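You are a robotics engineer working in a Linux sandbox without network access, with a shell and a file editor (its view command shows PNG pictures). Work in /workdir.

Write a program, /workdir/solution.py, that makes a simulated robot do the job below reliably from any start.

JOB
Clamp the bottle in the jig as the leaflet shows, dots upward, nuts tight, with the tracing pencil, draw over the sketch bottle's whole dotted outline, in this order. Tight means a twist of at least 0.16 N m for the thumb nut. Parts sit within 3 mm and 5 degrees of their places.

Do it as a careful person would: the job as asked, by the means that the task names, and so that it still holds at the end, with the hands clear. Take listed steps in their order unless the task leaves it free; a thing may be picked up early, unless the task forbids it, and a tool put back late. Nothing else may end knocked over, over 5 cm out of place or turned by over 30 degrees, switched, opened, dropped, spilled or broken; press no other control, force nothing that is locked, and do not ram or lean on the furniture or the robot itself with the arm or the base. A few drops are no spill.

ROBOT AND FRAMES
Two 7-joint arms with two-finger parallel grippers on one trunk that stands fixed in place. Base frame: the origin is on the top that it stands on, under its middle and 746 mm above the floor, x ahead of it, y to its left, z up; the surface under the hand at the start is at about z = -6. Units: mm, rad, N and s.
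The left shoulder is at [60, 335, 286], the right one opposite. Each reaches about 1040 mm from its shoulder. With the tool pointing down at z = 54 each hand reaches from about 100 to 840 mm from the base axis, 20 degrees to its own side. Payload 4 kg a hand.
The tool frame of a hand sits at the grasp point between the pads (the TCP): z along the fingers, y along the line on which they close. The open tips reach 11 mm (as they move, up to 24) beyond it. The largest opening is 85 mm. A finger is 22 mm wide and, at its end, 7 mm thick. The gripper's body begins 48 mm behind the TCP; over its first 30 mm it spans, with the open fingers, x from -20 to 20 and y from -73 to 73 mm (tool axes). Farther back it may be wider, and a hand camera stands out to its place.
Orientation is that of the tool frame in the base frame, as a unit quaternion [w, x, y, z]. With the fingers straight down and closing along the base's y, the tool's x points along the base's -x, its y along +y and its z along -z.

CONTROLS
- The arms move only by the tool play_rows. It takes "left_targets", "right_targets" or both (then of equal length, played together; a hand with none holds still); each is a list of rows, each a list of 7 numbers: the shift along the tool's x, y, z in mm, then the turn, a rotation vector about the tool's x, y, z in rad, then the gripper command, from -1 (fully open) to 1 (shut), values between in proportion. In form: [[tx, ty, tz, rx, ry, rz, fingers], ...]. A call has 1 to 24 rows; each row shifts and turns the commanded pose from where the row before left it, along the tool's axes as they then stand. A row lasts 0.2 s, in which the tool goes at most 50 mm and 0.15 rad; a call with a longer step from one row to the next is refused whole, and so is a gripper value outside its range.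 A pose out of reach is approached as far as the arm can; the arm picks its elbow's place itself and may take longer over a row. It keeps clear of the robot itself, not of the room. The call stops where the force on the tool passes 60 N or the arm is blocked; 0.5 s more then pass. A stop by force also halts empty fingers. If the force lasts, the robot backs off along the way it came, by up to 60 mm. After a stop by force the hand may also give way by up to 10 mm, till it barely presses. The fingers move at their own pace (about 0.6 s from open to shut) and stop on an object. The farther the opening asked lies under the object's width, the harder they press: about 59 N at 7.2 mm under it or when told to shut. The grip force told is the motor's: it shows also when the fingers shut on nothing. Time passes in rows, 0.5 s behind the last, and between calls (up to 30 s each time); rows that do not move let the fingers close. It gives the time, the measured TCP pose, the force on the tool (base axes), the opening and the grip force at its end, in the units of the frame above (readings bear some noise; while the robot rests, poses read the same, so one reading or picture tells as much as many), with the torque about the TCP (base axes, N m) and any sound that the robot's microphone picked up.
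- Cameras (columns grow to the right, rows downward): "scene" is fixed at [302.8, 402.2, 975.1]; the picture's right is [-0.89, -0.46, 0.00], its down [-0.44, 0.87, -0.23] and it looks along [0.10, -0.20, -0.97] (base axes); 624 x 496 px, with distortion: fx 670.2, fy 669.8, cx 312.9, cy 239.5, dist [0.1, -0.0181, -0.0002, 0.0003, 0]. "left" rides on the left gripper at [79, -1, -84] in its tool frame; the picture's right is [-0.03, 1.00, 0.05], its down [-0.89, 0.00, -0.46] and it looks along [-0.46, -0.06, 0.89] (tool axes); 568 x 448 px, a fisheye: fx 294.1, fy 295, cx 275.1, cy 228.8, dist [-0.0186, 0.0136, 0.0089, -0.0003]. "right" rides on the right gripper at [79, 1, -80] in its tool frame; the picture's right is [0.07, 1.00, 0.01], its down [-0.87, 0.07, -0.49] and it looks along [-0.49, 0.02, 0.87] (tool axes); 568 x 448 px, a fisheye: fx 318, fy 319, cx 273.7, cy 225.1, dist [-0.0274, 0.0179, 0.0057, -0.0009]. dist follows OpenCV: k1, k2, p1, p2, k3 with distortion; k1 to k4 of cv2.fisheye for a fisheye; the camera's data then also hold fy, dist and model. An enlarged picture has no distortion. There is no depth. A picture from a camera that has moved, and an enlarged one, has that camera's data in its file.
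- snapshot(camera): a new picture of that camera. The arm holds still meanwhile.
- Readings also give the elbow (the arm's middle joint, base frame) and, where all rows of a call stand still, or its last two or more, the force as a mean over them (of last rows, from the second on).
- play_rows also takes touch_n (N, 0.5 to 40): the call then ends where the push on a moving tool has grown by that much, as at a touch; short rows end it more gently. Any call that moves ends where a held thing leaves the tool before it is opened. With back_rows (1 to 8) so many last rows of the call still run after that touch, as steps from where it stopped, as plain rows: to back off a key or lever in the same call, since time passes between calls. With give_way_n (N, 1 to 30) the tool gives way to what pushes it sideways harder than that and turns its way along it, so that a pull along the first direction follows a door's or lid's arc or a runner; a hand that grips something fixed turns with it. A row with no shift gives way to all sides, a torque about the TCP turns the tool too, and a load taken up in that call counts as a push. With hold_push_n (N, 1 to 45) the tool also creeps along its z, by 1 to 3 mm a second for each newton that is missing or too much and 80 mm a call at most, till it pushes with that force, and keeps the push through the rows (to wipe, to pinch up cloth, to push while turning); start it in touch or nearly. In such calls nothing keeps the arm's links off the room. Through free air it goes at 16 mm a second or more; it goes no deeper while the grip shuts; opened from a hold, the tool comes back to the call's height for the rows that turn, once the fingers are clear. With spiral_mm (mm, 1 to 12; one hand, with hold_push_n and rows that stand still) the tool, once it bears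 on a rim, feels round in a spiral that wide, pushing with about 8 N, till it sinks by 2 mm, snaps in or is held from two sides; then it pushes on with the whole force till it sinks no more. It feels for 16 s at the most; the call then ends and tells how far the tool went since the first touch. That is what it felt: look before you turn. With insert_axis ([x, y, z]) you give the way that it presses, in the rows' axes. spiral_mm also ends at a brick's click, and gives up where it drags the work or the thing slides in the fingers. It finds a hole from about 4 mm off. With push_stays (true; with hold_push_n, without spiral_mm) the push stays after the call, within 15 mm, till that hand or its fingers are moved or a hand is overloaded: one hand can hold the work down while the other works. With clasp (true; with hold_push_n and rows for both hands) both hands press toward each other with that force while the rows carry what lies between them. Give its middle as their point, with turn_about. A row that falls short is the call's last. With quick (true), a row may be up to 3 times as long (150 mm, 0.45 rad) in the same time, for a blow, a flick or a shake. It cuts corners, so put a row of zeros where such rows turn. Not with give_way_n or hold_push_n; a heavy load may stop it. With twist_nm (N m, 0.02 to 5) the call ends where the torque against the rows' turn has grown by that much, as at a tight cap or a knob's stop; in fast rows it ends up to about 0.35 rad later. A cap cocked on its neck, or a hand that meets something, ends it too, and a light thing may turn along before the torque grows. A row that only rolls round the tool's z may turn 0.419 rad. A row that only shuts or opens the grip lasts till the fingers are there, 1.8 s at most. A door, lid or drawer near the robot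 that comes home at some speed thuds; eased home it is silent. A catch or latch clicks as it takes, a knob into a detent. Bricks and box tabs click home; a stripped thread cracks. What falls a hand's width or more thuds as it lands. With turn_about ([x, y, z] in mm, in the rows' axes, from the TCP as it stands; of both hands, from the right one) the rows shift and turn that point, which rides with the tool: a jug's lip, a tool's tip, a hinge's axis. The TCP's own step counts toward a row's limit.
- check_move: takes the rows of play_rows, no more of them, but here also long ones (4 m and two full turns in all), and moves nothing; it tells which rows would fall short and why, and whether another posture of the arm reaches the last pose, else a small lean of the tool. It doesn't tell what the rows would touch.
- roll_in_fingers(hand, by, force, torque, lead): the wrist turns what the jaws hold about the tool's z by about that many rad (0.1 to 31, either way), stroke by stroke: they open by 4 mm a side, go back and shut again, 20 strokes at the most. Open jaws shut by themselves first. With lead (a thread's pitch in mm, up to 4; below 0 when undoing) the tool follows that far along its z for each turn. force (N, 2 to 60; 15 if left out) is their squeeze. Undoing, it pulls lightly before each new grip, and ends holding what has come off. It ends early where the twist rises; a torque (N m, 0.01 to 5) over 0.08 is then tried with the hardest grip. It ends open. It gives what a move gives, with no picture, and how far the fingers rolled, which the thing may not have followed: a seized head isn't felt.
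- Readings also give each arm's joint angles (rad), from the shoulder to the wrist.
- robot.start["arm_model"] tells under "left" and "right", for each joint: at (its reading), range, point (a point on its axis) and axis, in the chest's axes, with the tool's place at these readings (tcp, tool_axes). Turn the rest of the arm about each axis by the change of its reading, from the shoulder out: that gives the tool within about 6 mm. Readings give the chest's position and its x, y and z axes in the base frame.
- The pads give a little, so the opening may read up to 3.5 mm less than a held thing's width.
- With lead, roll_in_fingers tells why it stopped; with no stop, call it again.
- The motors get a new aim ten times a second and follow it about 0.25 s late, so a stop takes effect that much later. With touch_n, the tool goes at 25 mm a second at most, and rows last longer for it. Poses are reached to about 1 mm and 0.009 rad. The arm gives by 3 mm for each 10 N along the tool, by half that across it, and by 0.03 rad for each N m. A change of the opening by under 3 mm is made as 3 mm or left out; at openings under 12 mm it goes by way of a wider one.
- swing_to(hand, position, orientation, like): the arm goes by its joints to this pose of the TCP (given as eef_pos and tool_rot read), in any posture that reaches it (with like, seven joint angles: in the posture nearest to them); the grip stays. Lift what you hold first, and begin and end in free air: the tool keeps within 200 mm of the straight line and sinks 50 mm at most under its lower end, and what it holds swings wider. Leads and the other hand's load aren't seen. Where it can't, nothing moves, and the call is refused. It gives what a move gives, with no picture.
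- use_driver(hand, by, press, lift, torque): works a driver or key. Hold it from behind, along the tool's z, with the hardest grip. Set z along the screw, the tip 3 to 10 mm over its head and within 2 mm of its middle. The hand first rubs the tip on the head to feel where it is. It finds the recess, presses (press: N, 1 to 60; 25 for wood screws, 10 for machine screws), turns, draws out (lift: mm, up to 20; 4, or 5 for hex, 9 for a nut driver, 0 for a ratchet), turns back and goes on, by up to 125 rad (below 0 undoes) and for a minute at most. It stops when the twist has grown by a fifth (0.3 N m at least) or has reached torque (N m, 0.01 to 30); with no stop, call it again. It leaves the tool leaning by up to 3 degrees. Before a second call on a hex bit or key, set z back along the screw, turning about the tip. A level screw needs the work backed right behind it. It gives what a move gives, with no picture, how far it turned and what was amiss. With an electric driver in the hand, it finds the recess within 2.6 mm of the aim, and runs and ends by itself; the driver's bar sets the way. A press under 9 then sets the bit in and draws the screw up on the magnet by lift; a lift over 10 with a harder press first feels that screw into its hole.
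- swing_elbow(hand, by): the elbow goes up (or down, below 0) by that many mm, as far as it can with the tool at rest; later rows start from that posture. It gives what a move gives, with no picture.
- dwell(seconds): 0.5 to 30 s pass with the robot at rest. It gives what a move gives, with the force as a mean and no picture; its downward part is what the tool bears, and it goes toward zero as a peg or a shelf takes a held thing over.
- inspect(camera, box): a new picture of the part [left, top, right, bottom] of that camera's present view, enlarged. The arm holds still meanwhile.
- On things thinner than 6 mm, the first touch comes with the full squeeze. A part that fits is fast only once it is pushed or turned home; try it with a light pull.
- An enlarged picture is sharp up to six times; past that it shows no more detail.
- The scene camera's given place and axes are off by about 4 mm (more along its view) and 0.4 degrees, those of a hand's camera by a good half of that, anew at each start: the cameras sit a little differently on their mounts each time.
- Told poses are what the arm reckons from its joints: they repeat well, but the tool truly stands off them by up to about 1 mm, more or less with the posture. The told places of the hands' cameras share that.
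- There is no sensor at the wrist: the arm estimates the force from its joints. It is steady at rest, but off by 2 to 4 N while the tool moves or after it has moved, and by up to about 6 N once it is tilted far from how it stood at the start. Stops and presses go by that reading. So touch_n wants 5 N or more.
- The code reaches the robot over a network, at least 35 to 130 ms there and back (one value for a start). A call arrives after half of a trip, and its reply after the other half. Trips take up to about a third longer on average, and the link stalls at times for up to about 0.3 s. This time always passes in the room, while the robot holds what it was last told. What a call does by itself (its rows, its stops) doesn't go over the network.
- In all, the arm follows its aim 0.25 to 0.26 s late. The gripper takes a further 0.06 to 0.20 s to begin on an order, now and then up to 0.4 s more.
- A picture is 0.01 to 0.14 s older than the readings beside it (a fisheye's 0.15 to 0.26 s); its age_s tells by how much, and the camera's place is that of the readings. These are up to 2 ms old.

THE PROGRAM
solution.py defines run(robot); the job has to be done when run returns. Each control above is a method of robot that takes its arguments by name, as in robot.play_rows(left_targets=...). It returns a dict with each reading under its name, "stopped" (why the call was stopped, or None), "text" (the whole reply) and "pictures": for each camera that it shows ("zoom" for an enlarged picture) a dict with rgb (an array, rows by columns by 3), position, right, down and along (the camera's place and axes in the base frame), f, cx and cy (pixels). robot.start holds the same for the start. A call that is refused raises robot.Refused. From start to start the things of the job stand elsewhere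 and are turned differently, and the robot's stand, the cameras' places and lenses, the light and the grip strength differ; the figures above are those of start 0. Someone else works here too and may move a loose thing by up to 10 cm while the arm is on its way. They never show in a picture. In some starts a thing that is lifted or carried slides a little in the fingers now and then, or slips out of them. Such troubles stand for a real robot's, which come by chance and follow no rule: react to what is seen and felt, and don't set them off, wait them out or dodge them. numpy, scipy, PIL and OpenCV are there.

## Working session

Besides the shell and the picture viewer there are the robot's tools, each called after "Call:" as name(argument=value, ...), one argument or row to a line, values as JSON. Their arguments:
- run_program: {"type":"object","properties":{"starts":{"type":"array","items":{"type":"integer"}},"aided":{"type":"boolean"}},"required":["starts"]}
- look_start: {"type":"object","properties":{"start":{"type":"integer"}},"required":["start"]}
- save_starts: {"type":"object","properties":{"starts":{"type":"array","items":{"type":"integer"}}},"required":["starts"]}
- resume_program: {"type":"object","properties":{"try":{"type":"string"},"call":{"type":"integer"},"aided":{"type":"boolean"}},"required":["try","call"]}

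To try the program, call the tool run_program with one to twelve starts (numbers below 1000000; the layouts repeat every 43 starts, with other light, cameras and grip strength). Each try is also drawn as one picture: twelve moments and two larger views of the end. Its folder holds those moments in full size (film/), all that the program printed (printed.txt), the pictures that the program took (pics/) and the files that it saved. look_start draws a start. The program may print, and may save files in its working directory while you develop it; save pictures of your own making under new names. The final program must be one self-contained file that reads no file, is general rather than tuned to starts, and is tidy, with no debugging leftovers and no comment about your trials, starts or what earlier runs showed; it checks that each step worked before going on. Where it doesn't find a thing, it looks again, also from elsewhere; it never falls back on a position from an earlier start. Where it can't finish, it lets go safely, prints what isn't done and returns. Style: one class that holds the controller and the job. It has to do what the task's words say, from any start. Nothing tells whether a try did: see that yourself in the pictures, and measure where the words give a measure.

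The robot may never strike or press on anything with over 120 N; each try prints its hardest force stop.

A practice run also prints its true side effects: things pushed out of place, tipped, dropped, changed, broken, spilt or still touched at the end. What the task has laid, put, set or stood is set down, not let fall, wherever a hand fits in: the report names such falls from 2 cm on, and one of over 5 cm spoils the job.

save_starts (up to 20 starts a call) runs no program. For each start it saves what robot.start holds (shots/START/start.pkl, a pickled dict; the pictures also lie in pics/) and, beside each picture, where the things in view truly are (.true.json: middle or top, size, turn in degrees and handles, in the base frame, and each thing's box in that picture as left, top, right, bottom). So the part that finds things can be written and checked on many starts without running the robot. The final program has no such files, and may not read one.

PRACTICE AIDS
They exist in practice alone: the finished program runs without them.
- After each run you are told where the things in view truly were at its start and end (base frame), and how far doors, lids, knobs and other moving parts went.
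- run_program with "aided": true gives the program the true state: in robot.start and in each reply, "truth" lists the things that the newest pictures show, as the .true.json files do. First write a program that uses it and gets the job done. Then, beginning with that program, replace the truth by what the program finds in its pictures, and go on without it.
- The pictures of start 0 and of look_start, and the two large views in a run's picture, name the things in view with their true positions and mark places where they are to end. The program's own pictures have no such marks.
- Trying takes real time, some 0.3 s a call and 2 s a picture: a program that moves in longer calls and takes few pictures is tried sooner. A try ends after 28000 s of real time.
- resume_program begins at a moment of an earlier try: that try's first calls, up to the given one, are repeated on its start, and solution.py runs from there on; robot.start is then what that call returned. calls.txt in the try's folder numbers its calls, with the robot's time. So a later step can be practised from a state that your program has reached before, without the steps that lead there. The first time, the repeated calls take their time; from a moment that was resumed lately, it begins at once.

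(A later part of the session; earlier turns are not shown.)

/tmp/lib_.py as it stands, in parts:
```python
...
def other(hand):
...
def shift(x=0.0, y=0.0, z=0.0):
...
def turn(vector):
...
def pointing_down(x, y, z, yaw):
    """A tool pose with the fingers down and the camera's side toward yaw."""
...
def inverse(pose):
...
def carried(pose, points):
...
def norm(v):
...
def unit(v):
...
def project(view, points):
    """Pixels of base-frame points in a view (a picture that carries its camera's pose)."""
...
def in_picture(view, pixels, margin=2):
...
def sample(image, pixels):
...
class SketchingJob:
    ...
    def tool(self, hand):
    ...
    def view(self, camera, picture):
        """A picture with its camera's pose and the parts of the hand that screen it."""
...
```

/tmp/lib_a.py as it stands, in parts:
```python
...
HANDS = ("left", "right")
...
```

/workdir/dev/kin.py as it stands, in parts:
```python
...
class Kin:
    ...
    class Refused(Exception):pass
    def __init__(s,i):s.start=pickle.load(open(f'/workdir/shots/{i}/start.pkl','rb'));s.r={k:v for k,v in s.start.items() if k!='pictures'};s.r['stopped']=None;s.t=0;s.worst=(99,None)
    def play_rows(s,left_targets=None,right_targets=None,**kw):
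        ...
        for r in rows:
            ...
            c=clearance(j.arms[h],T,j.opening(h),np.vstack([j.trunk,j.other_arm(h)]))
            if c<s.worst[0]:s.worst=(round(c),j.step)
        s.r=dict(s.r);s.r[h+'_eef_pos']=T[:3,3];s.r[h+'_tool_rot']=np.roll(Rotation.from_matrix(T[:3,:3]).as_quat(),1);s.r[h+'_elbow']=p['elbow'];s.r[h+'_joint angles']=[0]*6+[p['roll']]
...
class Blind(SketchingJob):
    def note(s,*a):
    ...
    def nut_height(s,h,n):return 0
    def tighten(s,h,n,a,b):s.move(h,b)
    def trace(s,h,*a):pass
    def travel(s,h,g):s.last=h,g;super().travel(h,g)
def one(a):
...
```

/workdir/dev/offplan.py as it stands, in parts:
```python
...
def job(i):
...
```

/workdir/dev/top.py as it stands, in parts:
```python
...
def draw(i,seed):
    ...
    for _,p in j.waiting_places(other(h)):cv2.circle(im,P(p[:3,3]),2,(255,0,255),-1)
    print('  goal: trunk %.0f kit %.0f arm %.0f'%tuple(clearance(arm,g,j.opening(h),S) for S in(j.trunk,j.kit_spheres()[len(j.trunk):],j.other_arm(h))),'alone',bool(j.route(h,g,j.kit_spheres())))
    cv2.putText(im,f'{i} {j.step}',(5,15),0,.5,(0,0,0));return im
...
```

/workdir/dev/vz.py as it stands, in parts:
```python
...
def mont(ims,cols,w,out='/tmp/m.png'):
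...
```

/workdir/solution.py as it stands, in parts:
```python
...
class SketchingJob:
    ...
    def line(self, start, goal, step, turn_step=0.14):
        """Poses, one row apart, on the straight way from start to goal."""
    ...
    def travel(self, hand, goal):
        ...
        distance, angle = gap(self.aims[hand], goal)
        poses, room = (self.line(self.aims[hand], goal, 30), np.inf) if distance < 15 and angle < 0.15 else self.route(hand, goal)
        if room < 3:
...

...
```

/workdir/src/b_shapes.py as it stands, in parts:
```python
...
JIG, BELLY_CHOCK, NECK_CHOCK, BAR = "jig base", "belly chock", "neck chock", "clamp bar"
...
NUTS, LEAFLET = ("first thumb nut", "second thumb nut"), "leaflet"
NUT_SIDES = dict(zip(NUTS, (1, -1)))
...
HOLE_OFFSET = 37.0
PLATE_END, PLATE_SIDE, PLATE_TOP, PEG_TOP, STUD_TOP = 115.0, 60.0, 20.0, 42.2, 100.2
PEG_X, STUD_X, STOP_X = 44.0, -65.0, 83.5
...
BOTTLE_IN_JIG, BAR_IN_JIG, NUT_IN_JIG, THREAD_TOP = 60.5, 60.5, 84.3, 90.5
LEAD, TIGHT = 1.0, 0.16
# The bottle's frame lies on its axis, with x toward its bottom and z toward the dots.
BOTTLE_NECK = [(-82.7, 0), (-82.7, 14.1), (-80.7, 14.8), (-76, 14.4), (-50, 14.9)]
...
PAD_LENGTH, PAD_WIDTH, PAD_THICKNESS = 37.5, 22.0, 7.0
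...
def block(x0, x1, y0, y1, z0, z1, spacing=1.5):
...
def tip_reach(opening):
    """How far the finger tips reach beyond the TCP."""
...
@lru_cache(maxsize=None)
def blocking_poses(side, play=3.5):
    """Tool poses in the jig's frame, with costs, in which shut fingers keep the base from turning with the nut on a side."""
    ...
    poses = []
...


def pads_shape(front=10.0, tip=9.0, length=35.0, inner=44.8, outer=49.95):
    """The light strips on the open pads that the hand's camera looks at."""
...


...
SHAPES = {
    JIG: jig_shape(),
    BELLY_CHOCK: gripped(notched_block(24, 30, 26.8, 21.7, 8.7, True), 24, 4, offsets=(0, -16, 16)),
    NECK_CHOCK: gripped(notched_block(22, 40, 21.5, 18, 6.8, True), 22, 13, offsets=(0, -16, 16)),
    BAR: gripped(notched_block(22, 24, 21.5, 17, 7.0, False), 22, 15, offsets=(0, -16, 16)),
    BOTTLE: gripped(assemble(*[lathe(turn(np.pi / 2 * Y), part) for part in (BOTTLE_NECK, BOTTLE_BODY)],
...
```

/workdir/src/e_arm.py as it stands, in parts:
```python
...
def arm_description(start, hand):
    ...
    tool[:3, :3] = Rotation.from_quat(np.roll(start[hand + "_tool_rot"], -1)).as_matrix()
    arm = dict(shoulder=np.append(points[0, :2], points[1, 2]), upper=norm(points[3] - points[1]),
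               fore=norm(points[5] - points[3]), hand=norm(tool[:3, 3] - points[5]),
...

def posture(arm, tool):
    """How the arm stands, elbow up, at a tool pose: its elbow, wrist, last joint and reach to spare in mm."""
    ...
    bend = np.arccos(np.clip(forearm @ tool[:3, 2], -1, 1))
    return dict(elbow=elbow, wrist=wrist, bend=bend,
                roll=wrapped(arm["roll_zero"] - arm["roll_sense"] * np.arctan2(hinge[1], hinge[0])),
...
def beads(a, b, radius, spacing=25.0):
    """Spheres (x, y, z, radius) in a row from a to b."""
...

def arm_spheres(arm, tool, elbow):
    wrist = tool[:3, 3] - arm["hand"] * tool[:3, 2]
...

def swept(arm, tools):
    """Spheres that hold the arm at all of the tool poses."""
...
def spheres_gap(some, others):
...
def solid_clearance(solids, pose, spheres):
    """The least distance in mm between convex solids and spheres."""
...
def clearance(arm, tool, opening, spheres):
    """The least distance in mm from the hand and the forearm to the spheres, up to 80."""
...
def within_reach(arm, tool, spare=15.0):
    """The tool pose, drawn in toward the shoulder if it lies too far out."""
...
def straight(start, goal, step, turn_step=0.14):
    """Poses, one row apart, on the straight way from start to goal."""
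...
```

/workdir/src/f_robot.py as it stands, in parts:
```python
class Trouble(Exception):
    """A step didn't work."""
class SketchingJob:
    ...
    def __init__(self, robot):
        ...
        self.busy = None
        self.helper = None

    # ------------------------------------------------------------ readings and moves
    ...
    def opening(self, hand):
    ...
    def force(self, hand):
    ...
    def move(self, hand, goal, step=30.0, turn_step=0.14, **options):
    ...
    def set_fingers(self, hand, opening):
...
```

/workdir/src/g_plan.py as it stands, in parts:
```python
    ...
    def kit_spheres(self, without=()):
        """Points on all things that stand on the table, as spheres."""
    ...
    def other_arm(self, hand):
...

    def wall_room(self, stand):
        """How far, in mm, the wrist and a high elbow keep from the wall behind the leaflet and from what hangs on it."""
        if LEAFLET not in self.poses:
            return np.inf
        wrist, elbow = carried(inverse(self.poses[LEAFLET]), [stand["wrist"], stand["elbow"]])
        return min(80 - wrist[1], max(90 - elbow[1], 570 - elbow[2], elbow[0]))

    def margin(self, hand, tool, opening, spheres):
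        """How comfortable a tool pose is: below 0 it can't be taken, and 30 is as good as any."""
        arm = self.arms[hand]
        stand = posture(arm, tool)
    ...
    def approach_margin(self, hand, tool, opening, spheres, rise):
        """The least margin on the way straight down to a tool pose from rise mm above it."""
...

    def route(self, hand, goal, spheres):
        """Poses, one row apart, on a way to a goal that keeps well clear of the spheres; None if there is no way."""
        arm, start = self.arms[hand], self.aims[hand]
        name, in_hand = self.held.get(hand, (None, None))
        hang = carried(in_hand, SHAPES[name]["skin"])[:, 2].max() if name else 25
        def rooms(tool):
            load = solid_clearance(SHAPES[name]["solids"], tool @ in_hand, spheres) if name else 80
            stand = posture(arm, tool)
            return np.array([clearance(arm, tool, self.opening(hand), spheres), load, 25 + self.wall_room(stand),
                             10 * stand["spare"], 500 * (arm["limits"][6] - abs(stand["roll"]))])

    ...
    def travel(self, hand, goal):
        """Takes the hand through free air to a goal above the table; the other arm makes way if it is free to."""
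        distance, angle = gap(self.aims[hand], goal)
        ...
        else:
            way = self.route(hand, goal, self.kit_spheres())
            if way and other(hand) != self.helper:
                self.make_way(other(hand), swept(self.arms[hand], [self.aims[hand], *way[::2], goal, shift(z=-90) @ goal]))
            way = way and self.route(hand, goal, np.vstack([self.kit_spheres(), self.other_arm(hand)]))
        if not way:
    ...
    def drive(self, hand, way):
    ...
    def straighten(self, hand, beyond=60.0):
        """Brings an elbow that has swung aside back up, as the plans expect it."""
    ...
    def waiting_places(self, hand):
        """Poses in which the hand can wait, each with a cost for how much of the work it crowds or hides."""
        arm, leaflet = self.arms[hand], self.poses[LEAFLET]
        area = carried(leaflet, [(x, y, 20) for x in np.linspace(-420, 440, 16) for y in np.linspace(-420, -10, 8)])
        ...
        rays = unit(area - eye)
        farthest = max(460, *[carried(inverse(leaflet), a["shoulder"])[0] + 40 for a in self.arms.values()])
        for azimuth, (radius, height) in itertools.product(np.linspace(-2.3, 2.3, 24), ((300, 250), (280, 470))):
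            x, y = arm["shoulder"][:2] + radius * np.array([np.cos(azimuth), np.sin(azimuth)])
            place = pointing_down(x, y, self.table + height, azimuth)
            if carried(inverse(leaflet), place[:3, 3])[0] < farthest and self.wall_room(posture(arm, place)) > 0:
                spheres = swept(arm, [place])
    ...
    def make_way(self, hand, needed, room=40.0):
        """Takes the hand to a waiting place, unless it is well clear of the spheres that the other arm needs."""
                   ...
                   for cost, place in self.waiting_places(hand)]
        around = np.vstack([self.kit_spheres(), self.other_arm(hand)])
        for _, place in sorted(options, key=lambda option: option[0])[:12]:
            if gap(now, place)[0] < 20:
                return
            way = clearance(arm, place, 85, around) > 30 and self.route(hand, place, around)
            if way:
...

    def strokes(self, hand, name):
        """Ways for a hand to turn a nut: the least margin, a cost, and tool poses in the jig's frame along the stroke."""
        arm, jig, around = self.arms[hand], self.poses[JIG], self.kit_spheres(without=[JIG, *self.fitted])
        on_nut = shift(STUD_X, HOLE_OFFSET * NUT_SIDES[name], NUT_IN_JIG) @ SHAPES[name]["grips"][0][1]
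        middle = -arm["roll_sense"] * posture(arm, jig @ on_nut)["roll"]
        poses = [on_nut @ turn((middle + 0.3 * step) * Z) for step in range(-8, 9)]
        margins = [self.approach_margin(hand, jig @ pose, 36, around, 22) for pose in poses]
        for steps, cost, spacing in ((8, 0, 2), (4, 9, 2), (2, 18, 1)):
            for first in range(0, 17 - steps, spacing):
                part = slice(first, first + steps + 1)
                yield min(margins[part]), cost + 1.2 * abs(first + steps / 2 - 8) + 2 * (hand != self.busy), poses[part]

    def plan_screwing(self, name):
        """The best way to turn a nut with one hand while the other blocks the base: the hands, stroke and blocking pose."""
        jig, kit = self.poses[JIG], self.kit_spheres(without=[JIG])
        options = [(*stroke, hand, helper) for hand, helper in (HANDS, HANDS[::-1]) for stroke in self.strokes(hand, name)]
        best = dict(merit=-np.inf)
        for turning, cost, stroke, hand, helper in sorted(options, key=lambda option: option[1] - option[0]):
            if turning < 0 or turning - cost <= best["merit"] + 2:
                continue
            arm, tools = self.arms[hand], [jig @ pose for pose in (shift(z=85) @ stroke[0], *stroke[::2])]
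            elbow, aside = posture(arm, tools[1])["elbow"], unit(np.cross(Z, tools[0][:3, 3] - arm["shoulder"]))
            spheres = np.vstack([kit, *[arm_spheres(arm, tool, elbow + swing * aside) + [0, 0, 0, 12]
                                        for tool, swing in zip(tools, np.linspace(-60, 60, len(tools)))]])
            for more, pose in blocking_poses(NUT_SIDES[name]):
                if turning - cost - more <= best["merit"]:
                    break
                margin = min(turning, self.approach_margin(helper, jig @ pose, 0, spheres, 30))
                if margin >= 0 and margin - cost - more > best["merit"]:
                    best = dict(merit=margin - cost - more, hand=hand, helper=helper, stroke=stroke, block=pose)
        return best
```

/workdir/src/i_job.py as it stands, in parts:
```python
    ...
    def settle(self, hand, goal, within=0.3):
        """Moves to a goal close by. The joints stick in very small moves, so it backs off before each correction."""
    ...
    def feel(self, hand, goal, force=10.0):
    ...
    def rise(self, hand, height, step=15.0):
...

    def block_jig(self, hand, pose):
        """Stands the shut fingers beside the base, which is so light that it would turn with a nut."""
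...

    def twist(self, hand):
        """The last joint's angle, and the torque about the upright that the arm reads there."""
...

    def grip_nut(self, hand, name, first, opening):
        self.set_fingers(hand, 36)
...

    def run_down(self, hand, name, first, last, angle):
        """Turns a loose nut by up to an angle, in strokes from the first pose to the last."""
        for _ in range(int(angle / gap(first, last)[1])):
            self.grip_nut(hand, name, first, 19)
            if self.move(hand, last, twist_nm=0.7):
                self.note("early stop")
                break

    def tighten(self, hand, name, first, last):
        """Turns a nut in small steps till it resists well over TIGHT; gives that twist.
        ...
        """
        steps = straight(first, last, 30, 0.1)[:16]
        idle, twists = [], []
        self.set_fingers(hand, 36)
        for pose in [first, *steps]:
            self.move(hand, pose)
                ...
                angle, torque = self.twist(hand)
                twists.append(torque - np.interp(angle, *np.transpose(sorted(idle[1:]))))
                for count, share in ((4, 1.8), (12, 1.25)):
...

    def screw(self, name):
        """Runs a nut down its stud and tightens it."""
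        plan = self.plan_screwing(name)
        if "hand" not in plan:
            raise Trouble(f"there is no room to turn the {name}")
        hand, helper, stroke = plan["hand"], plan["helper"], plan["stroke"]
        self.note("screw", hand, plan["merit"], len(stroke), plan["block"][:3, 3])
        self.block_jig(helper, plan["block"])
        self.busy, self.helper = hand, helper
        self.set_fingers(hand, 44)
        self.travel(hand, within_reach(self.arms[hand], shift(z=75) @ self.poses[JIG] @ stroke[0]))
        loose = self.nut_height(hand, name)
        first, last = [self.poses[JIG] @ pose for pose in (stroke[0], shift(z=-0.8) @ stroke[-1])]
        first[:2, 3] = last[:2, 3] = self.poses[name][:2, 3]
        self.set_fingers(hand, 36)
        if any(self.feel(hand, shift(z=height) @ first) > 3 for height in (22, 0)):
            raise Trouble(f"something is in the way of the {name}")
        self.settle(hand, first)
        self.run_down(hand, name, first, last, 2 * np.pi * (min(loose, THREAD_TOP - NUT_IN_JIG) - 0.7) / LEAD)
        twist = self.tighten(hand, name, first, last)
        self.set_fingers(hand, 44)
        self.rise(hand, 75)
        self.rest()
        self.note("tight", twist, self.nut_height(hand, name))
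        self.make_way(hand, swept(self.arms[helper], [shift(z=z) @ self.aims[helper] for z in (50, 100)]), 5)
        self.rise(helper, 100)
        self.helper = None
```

View /tmp/m.png

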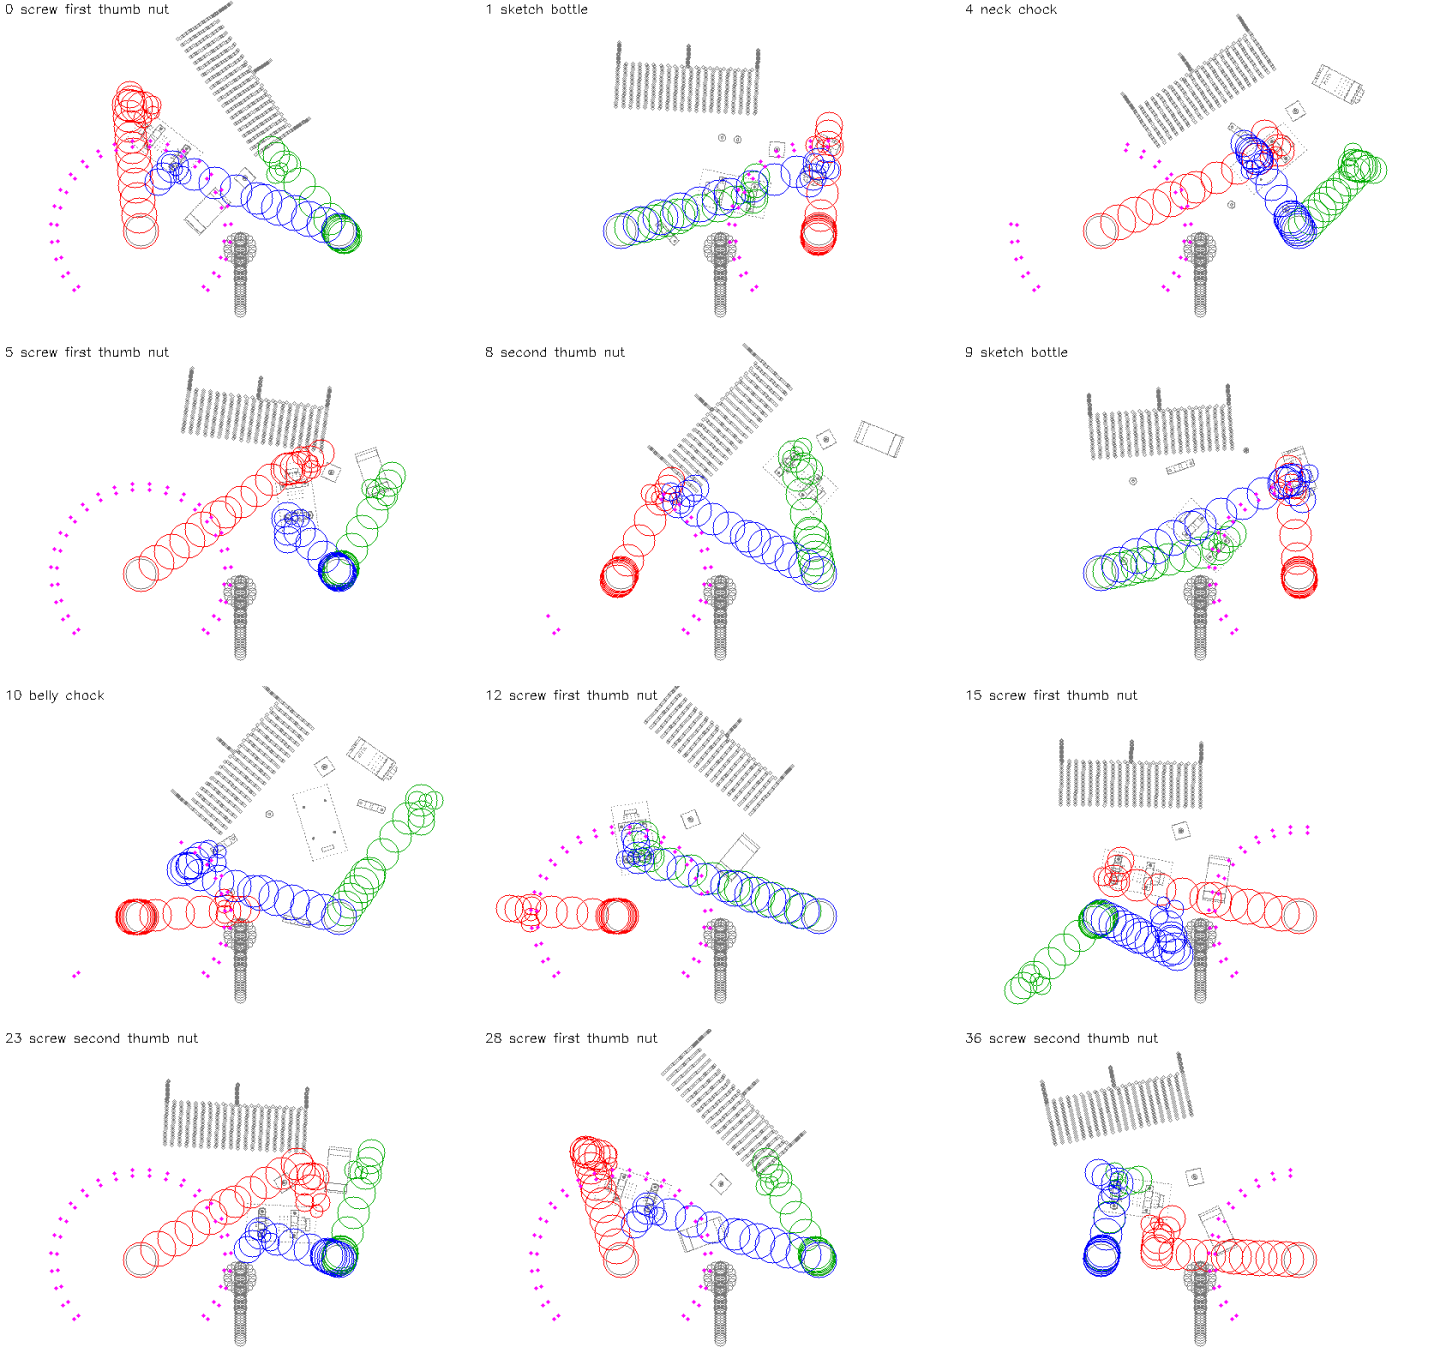

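```bash
cd /workdir/dev && cat > t.py <<'E'
from offplan import *
rows=[]
for i in range(43):
    j=job(i)
    if LEAFLET not in j.poses:continue
    B=inverse(j.poses[LEAFLET]);f=lambda p:carried(B,p)[0]
    rows.append((round(max(f(a['shoulder']) for a in j.arms.values())),round(max(f(j.tool(h)[:3,3]) for h in HANDS)),i))
print(sorted(rows)[-8:],sorted(rows,key=lambda r:r[1])[-6:])
ims=[]
g=np.stack([*np.meshgrid(np.arange(-900,1200,3.),np.arange(450,-750,-3.)),np.zeros((400,700))],-1)
for _,_,i in sorted(rows,key=lambda r:r[1])[-4:]:
    j=job(i);P=carried(j.poses[LEAFLET],g);best=np.full(g.shape[:2],1e9);im=np.zeros((400,700,3),np.uint8)
    for c in('scene','left','right'):
        v=j.view(c,j.robot.start['pictures'][c]);px=project(v,P);d=norm(P-v['pose'][:3,3])*(.4 if c=='scene' else 1);ok=in_picture(v,px)&(d<best)&((P-v['pose'][:3,3])@v['pose'][:3,2]>0)
        im[ok]=sample(v['rgb'],px)[ok];best[ok]=d[ok]
    for x in range(-800,1200,200):cv2.line(im,((x+900)//3,0),((x+900)//3,400),(0,255,0));cv2.putText(im,str(x),((x+900)//3,395),0,.4,(0,255,0))
    cv2.line(im,(0,150),(700,150),(0,255,0));ims.append(im)
mont(ims,2,700)
E
python3 t.py
```

```text
[(486, 63, 16), (504, 95, 14), (568, 170, 15), (576, 101, 28), (586, 81, 18), (597, 127, 0), (628, 162, 12), (650, 159, 37)] [(465, 424, 1), (165, 425, 26), (-1, 445, 4), (348, 477, 5), (233, 514, 34), (425, 527, 9)]
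```

View /tmp/m.png

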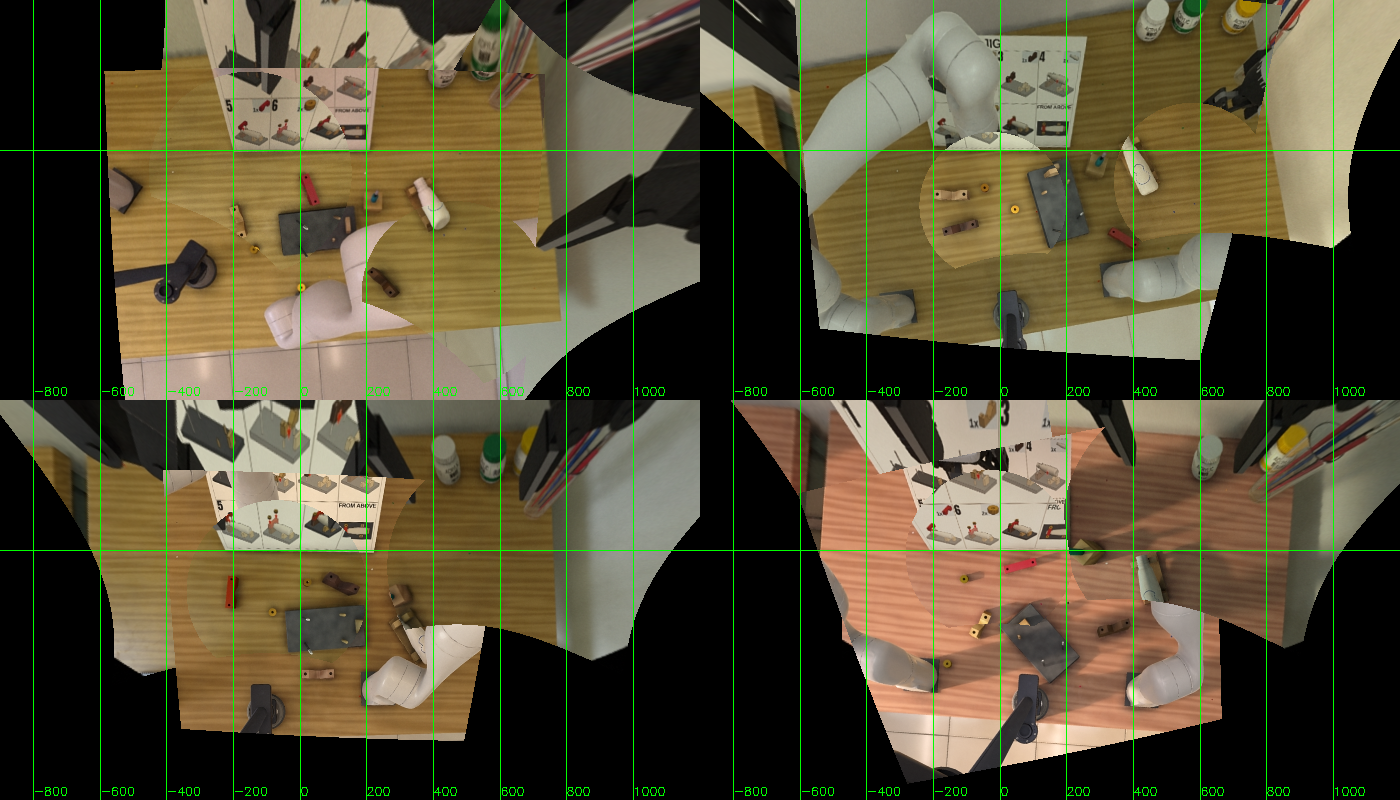

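```bash
cd /workdir && python3 - <<'E'
s=open('src/g_plan.py').read()
a=s.index("    def wall_room(");b=s.index("    def margin(")
s=s[:a]+'''    def wall_room(self, stand):
        """How far, in mm, wrist and elbow keep from the walls behind and beside the leaflet, and from the shelf."""
        if LEAFLET not in self.poses:
            return np.inf
        wrist, elbow, shoulder = carried(inverse(self.poses[LEAFLET]), [stand[key] for key in ("wrist", "elbow", "shoulder")])
        side = max(620, shoulder[0] + 40)
        return min(80 - wrist[1], 170 - elbow[1], side - wrist[0], side + 40 - elbow[0],
                   *[max(90 - y, 570 - z, x) for x, y, z in (wrist, elbow)])

'''+s[b:]
s=s.replace('''    def route(self, hand, goal, spheres):
        """Poses, one row apart, on a way to a goal that keeps well clear of the spheres; None if there is no way."""
        arm, start = self.arms[hand], self.aims[hand]
''','''    def route(self, hand, goal, alone=False):
        """Poses, one row apart, on a roomy way to a goal, or None; alone leaves the other arm out of account."""
        arm, start, kit = self.arms[hand], self.aims[hand], self.kit_spheres()
        neighbour = self.other_arm(hand)[:1 if alone else None]
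''')
s=s.replace('''            load = solid_clearance(SHAPES[name]["solids"], tool @ in_hand, spheres) if name else 80
            stand = posture(arm, tool)
            return np.array([clearance(arm, tool, self.opening(hand), spheres), load, 25 + self.wall_room(stand),
''','''            load = solid_clearance(SHAPES[name]["solids"], tool @ in_hand, np.vstack([kit, neighbour])) if name else 80
            stand = posture(arm, tool)
            return np.array([clearance(arm, tool, self.opening(hand), kit), load, 25 + self.wall_room(stand),
                             spheres_gap(arm_spheres(arm, tool, stand["elbow"]), neighbour),
''')
s=s.replace("self.route(hand, goal, self.kit_spheres())","self.route(hand, goal, alone=True)").replace("self.route(hand, goal, np.vstack([self.kit_spheres(), self.other_arm(hand)]))","self.route(hand, goal)")
s=s.replace("if way and other(hand) != self.helper:","if way:").replace("the other arm makes way if it is free to.","the other arm makes way.")
s=s.replace('''        farthest = max(460, *[carried(inverse(leaflet), a["shoulder"])[0] + 40 for a in self.arms.values()])
''','').replace("np.linspace(-2.3, 2.3, 24), ((300, 250), (280, 470))","np.linspace(-2.6, 2.6, 27), ((320, 250), (170, 450))")
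s=s.replace("if carried(inverse(leaflet), place[:3, 3])[0] < farthest and self.wall_room(posture(arm, place)) > 0:","if self.wall_room(posture(arm, place)) > 0 and clearance(arm, place, 85, kit) > 30:")
s=s.replace("arm, leaflet = self.arms[hand], self.poses[LEAFLET]","arm, leaflet, kit = self.arms[hand], self.poses[LEAFLET], self.kit_spheres()")
s=s.replace('''        around = np.vstack([self.kit_spheres(), self.other_arm(hand)])
        for _, place''','''        for _, place''').replace("way = clearance(arm, place, 85, around) > 30 and self.route(hand, place, around)","way = self.route(hand, place)")
a=s.index("    def strokes(")
s=s[:a]+'''    def strokes(self, hand, name):
        """Ways for a hand to turn a nut, the best first: a merit, and tool poses in the jig's frame along the stroke."""
        arm, jig, around = self.arms[hand], self.poses[JIG], self.kit_spheres(without=[JIG, *self.fitted])
        on_nut = shift(STUD_X, HOLE_OFFSET * NUT_SIDES[name], NUT_IN_JIG) @ SHAPES[name]["grips"][0][1]
        middle = -arm["roll_sense"] * posture(arm, jig @ on_nut)["roll"]
        poses = [on_nut @ turn((middle + 0.3 * step) * Z) for step in range(-8, 9)]
        margins = [self.approach_margin(hand, jig @ pose, 36, around, 22) for pose in poses]
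        options = [(min(margins[first:first + steps + 1]) - cost - 1.2 * abs(first + steps / 2 - 8), poses[first:first + steps + 1])
                   for steps, cost in ((8, 0), (4, 9), (2, 18)) for first in range(17 - steps)
                   if min(margins[first:first + steps + 1]) >= 0]
        return sorted(options, key=lambda option: -option[0])

    def holds(self, hand):
        """Poses in which a hand can hold the jig's base down, each with its merit and the spheres that the arm needs."""
        arm, kit = self.arms[hand], self.kit_spheres(without=[JIG])
        for cost, pose in pressing_poses():
            tool = self.poses[JIG] @ pose
            margin = self.approach_margin(hand, tool, 0, kit, 30)
            if margin >= 0 and posture(arm, shift(z=HOLD_RISE) @ tool)["spare"] > 4:
                yield margin - cost, tool, swept(arm, [tool, shift(z=HOLD_RISE) @ tool])

    def plan_screwing(self, name):
        """The best hand and stroke to tighten a nut, and poses, the best first, for the other hand to hold the base."""
        best = dict(merit=-np.inf)
        for hand in sorted(HANDS, key=lambda hand: hand != self.busy):
            arm = self.arms[hand]
            strokes = [option for option in self.strokes(hand, name) if len(option[1]) <= 5 and option[0] > best["merit"] + 8]
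            holds = list(self.holds(other(hand))) if strokes else []
            for turning, stroke in strokes:
                if turning <= best["merit"] + 2:
                    break
                tools = [self.poses[JIG] @ pose for pose in stroke[::2]]
                elbow, aside = posture(arm, tools[0])["elbow"], unit(np.cross(Z, tools[0][:3, 3] - arm["shoulder"]))
                needed = np.vstack([arm_spheres(arm, tool, elbow + swing * aside)
                                    for tool, swing in zip(tools, np.linspace(-50, 50, len(tools)))])
                rooms = [(merit, spheres_gap(spheres, needed), tool) for merit, tool, spheres in holds
                         if norm((tool - tools[0])[:2, 3]) > 70]
                merits = sorted(((min(merit, room) - 30, tool) for merit, room, tool in rooms if room > 4), key=lambda m: -m[0])
                if merits and turning + merits[0][0] > best["merit"]:
                    best = dict(merit=turning + merits[0][0], hand=hand, stroke=stroke,
                                holds=[inverse(self.poses[JIG]) @ tool for _, tool in merits[:10]])
        return best
'''
open('src/g_plan.py','w').write(s)

s=open('src/e_arm.py').read()
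s=s.replace("return dict(elbow=elbow, wrist=wrist, bend=bend,","return dict(shoulder=arm[\"shoulder\"], elbow=elbow, wrist=wrist,")
a=s.index("def arm_spheres(");b=s.index("def swept(")
s=s[:a]+'''HAND_SPHERES = np.vstack([beads((0, -42, -55), (0, 42, -55), 34, 35), beads((0, -14, 2), (0, 14, 2), 23, 35),
                          beads((45, 0, -155), (72, 0, -102), 46, 35)])


def arm_spheres(arm, tool, elbow):
    """Spheres that hold an arm and its hand."""
    joints = np.array([arm["shoulder"], elbow, *carried(tool, [(0, 0, -arm["hand"]), (0, 0, -90)])])
    links = joints[:-1] + np.arange(0, 1, 0.1)[:, None, None] * np.diff(joints, axis=0)
    return np.block([[links.reshape(-1, 3), np.tile([[60], [56], [54]], (10, 1))],
                     [carried(tool, HAND_SPHERES[:, :3]), HAND_SPHERES[:, 3:]]])


'''+s[b:]
open('src/e_arm.py','w').write(s)

s=open('src/b_shapes.py').read()
a=s.index("def blocking_poses(");b=s.index("def pads_shape(")
s=s[:a]+'''def pressing_poses():
    """Tool poses in the jig's frame, with costs, in which the shut fingers' tips rest on a free spot of the base."""
    tips = [(sx * PAD_WIDTH / 2, sy * PAD_THICKNESS, tip_reach(0)) for sx in (-1, 1) for sy in (-1, 1)]
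    leans = [0 * Z] + [lean * carried(turn(a * Z), X) for lean in (0.4, 0.75, 1.05) for a in np.arange(10) * np.pi / 5]
    poses = []
    for lean, spin in itertools.product(leans, np.arange(4) * np.pi / 2):
        tool = turn(lean) @ pointing_down(0, 0, 0, spin)
        corners = carried(tool, tips)
        tool = shift(*-corners[corners[:, 2] < corners[:, 2].min() + 1].mean(0)) @ tool
        poses += [(5 * abs(norm(lean) - 0.2), shift(x, side * 45, PLATE_TOP) @ tool)
                  for x in (92, -18, -96) for side in (-1, 1) if side * tool[1, 2] < 0.3]
    return poses


'''+s[b:]
s=s.replace("LEAD, TIGHT = 1.0, 0.16\n","LEAD, TIGHT, HOLD_RISE = 1.0, 0.16, 90.0\n")
open('src/b_shapes.py','w').write(s)

s=open('src/f_robot.py').read()
s=s.replace("        self.helper = None\n","")
open('src/f_robot.py','w').write(s)

s=open('src/i_job.py').read()
a=s.index("    def block_jig(");b=s.index("    def twist(")
s=s[:a]+'''    def hold_jig(self, hand, holds):
        """Presses the base down, which is so light that it would turn with a nut; gives the hand's way back."""
        self.set_fingers(hand, 0)
        for hold in holds:
            goal = self.poses[JIG] @ hold
            start, way = self.aims[hand], self.route(hand, shift(z=HOLD_RISE) @ goal)
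            if not way:
                continue
            self.drive(hand, way)
            back = [*way[::-1], start]
            self.move(hand, shift(z=10) @ goal, 10, touch_n=10)
            if abs(self.feel(hand, shift(z=-4) @ goal) - 4) < 4:
                self.move(hand, shift(z=-5) @ self.tool(hand), 3)
                self.note("hold", self.force(hand), (self.tool(hand) - goal)[:3, 3])
                return straight(goal, back[0], 15) + back
            self.drive(hand, straight(self.aims[hand], back[0], 15) + back)
        raise Trouble("the jig base can't be held down")

'''+s[b:]
a=s.index("    def screw(")
s=s[:a]+'''    def screw(self, name):
        """Runs a nut down its stud and tightens it."""
        plan = self.plan_screwing(name)
        if "hand" not in plan:
            raise Trouble(f"there is no room to turn the {name}")
        hand = self.busy = plan["hand"]
        wide = self.strokes(hand, name)[0][1]
        self.note("screw", hand, plan["merit"], len(wide), len(plan["stroke"]), plan["holds"][0][:3, 3])
        self.set_fingers(hand, 44)
        self.travel(hand, within_reach(self.arms[hand], shift(z=75) @ self.poses[JIG] @ wide[0]))
        self.make_way(other(hand), swept(self.arms[hand], [self.poses[JIG] @ pose for pose in wide + plan["stroke"]]), 70)
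        loose = self.nut_height(hand, name)
        self.reach_nut(hand, name, wide)
        self.run_down(hand, name, wide, 2 * np.pi * (min(loose, THREAD_TOP - NUT_IN_JIG) - 0.7) / LEAD)
        if not any(np.allclose(pose, plan["stroke"][0]) for pose in wide):
            self.rise(hand, 40)
            self.travel(hand, within_reach(self.arms[hand], shift(z=40) @ self.poses[JIG] @ plan["stroke"][0]))
            self.reach_nut(hand, name, plan["stroke"])
        self.move(hand, self.poses[JIG] @ plan["stroke"][0])
        self.straighten(hand, 40)
        back = self.hold_jig(other(hand), plan["holds"])
        try:
            twist = self.tighten(hand, name, plan["stroke"])
        finally:
            self.set_fingers(hand, 36)
            self.drive(other(hand), back)
        self.rise(hand, 75)
        self.note("tight", twist, self.nut_height(hand, name))
'''
s=s.replace('''    def grip_nut(''','''    def reach_nut(self, hand, name, stroke):
        goal = self.poses[JIG] @ stroke[0]
        self.set_fingers(hand, 36)
        if any(self.feel(hand, shift(z=height) @ goal) > 3 for height in (22, 0)):
            raise Trouble(f"something is in the way of the {name}")
        self.settle(hand, goal)

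    def grip_nut(''')
s=s.replace('''    def run_down(self, hand, name, first, last, angle):
        """Turns a loose nut by up to an angle, in strokes from the first pose to the last."""
''','''    def run_down(self, hand, name, stroke, angle):
        """Turns a loose nut by up to an angle."""
        first, last = self.poses[JIG] @ stroke[0], shift(z=-0.8) @ self.poses[JIG] @ stroke[-1]
''').replace('''                self.note("early stop")
                break
''','''                self.note("early stop")
                break
        self.set_fingers(hand, 36)
''')
s=s.replace("def tighten(self, hand, name, first, last):","def tighten(self, hand, name, stroke):").replace('''        steps = straight(first, last, 30, 0.1)[:16]
        idle, twists = [], []
        self.set_fingers(hand, 36)
        for pose in [first, *steps]:''','''        first = self.poses[JIG] @ stroke[0]
        steps = straight(first, self.poses[JIG] @ stroke[-1], 30, 0.101)
        idle, twists = [], []
        for pose in steps:''').replace("sorted(idle[1:])","sorted(idle)")
open('src/i_job.py','w').write(s)
E
sed -i 's/    def tighten(s,h,n,a,b):s.move(h,b)/    def tighten(s,h,n,a):s.move(h,s.poses[JIG]@a[-1])/' dev/kin.py; sed -i 's/j.route(h,g,j.kit_spheres())/j.route(h,g,True)/' dev/top.py
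cd dev; export OMP_NUM_THREADS=1; time python3 kin.py 0
```

```text
1/0 sim 385 cpu 9 worst (1, 'clamp bar') REACH(belly chock 220 3.1)
2/0 sim 271 cpu 12 worst (5, 'belly chock') FAIL screw first thumb nut: the jig base can't be held down @screw>hold_jig
4/0 sim 145 cpu 8 worst (48, 'belly chock') FAIL first thumb nut: the first thumb nut is out of reach @mount>fetch
5/0 sim 340 cpu 10 worst (-25, 'screw second thumb nut') 
6/0 sim 310 cpu 21 worst (10, 'sketch bottle') REACH(sketch bottle 170 3.1) FAIL screw second thumb nut: the jig base can't be held down @screw>hold_jig
7/0 sim 326 cpu 10 worst (-1, 'screw second thumb nut') 
8/0 sim 241 cpu 28 worst (6, 'second thumb nut') FAIL screw first thumb nut: the jig base can't be held down @screw>hold_jig
10/0 sim 369 cpu 30 worst (-2, 'belly chock') 
11/0 sim 327 cpu 8 worst (-3, 'belly chock') 
12/0 sim 277 cpu 3 worst (3, 'first thumb nut') FAIL screw first thumb nut: the jig base can't be held down @screw>hold_jig
13/0 sim 126 cpu 1 worst (13, 'sketch bottle') FAIL clamp bar: the clamp bar is out of reach @mount>fetch
14/0 sim 404 cpu 5 worst (-1, 'screw second thumb nut') 
15/0 sim 283 cpu 4 worst (1, 'screw first thumb nut') FAIL screw first thumb nut: the jig base can't be held down @screw>hold_jig
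16/0 sim 384 cpu 11 worst (-36, 'neck chock') 
17/0 sim 116 cpu 7 worst (26, 'neck chock') FAIL clamp bar: there is no clear way for the left hand @mount>fetch>take>travel>travel
21/0 sim 392 cpu 10 worst (-7, 'screw second thumb nut') 
24/0 sim 48 cpu 12 worst (39, 'neck chock') FAIL neck chock: there is no clear way for the right hand @mount>bring_over>travel>travel
25/0 sim 316 cpu 23 worst (0, 'neck chock') 
27/0 sim 363 cpu 9 worst (-11, 'screw second thumb nut') 
28/0 sim 297 cpu 6 worst (2, 'screw first thumb nut') 
29/0 sim 93 cpu 6 worst (11, 'neck chock') REACH(neck chock 221 -3.1) FAIL sketch bottle: there is no clear way for the right hand @mount>bring_over>travel>travel
30/0 sim 250 cpu 29 worst (5, 'second thumb nut') FAIL screw first thumb nut: there is no clear way for the left hand @screw>travel>travel
31/0 sim 239 cpu 5 worst (6, 'screw first thumb nut') FAIL screw first thumb nut: the jig base can't be held down @screw>hold_jig
34/0 sim 229 cpu 7 worst (14, 'belly chock') FAIL screw first thumb nut: the jig base can't be held down @screw>hold_jig
36/0 sim 412 cpu 17 worst (-14, 'screw second thumb nut') 
38/0 sim 341 cpu 17 worst (1, 'screw first thumb nut') FAIL screw first thumb nut: the jig base can't be held down @screw>hold_jig
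39/0 sim 342 cpu 25 worst (-5, 'screw first thumb nut') 
40/0 sim 89 cpu 24 worst (-14, 'sketch bottle') FAIL sketch bottle: there is no clear way for the right hand @mount>bring_over>travel>travel
42/0 sim 318 cpu 11 worst (-6, 'belly chock') 
real	4m21.878s
user	8m24.369s
sys	0m7.375s
```

```bash
cd /workdir/dev && python3 - <<'E'
s=open('kin.py').read()
s=s.replace("    def travel(s,h,g)","    def hold_jig(s,h,H):s.last=h,s.poses[JIG]@H[0];return super().hold_jig(h,H)\n    def travel(s,h,g)")
s=s.replace("if c<s.worst[0]:s.worst=(round(c),j.step)","if c<s.worst[0]:s.worst=(round(c),j.step[:12],'trunk' if clearance(j.arms[h],T,j.opening(h),j.trunk)==c else 'arm','>'.join(f.name for f in traceback.extract_stack()[-7:-3]))")
open('kin.py','w').write(s)
E
export OMP_NUM_THREADS=1; python3 top.py 0 2 6 8 12 15 24 29 30 31 34 38 40 | cut -c1-130
```

```text
2/0 sim 271 cpu 12 worst (5, 'belly chock', 'arm', 'bring_over>travel>travel>drive') FAIL screw first thumb nut: the jig base can'
  goal: trunk 68 kit 6 arm 7 alone False
6/0 sim 310 cpu 22 worst (10, 'sketch bottl', 'trunk', 'one>mount>fetch>take') REACH(sketch bottle 170 3.1) FAIL screw second thum
  goal: trunk 9 kit 5 arm 80 alone False
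29/0 sim 93 cpu 6 worst (11, 'neck chock', 'arm', 'bring_over>travel>travel>drive') REACH(neck chock 221 -3.1) FAIL sketch bottle:
  goal: trunk 68 kit 62 arm -83 alone True
30/0 sim 250 cpu 29 worst (5, 'second thumb', 'trunk', 'travel>travel>make_way>drive') FAIL screw first thumb nut: there is no cle
  goal: trunk 68 kit 60 arm -50 alone False
8/0 sim 241 cpu 28 worst (6, 'second thumb', 'trunk', 'travel>travel>make_way>drive') FAIL screw first thumb nut: the jig base can
  goal: trunk 39 kit 4 arm 37 alone False
12/0 sim 277 cpu 3 worst (3, 'first thumb ', 'arm', 'bring_over>travel>travel>drive') FAIL screw first thumb nut: the jig base can
  goal: trunk 68 kit 4 arm 28 alone True
15/0 sim 283 cpu 4 worst (1, 'screw first ', 'trunk', 'screw>hold_jig>hold_jig>move') FAIL screw first thumb nut: the jig base can
  goal: trunk 6 kit 3 arm 25 alone True
24/0 sim 48 cpu 13 worst (39, 'neck chock', 'arm', 'take>travel>travel>drive') FAIL neck chock: there is no clear way for the righ
  goal: trunk 68 kit 80 arm -84 alone True
31/0 sim 239 cpu 5 worst (6, 'screw first ', 'arm', 'draw>one>screw>move') FAIL screw first thumb nut: the jig base can't be held 
  goal: trunk 14 kit 0 arm 56 alone False
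34/0 sim 229 cpu 7 worst (14, 'belly chock', 'arm', 'bring_over>travel>travel>drive') FAIL screw first thumb nut: the jig base can
  goal: trunk 26 kit 4 arm 20 alone True
38/0 sim 341 cpu 17 worst (1, 'screw first ', 'arm', 'screw>hold_jig>hold_jig>drive') FAIL screw first thumb nut: the jig base can
  goal: trunk 68 kit 8 arm 22 alone True
40/0 sim 89 cpu 25 worst (-14, 'sketch bottl', 'arm', 'one>mount>fetch>take') FAIL sketch bottle: there is no clear way for the ri
  goal: trunk 68 kit 56 arm -65 alone True
```

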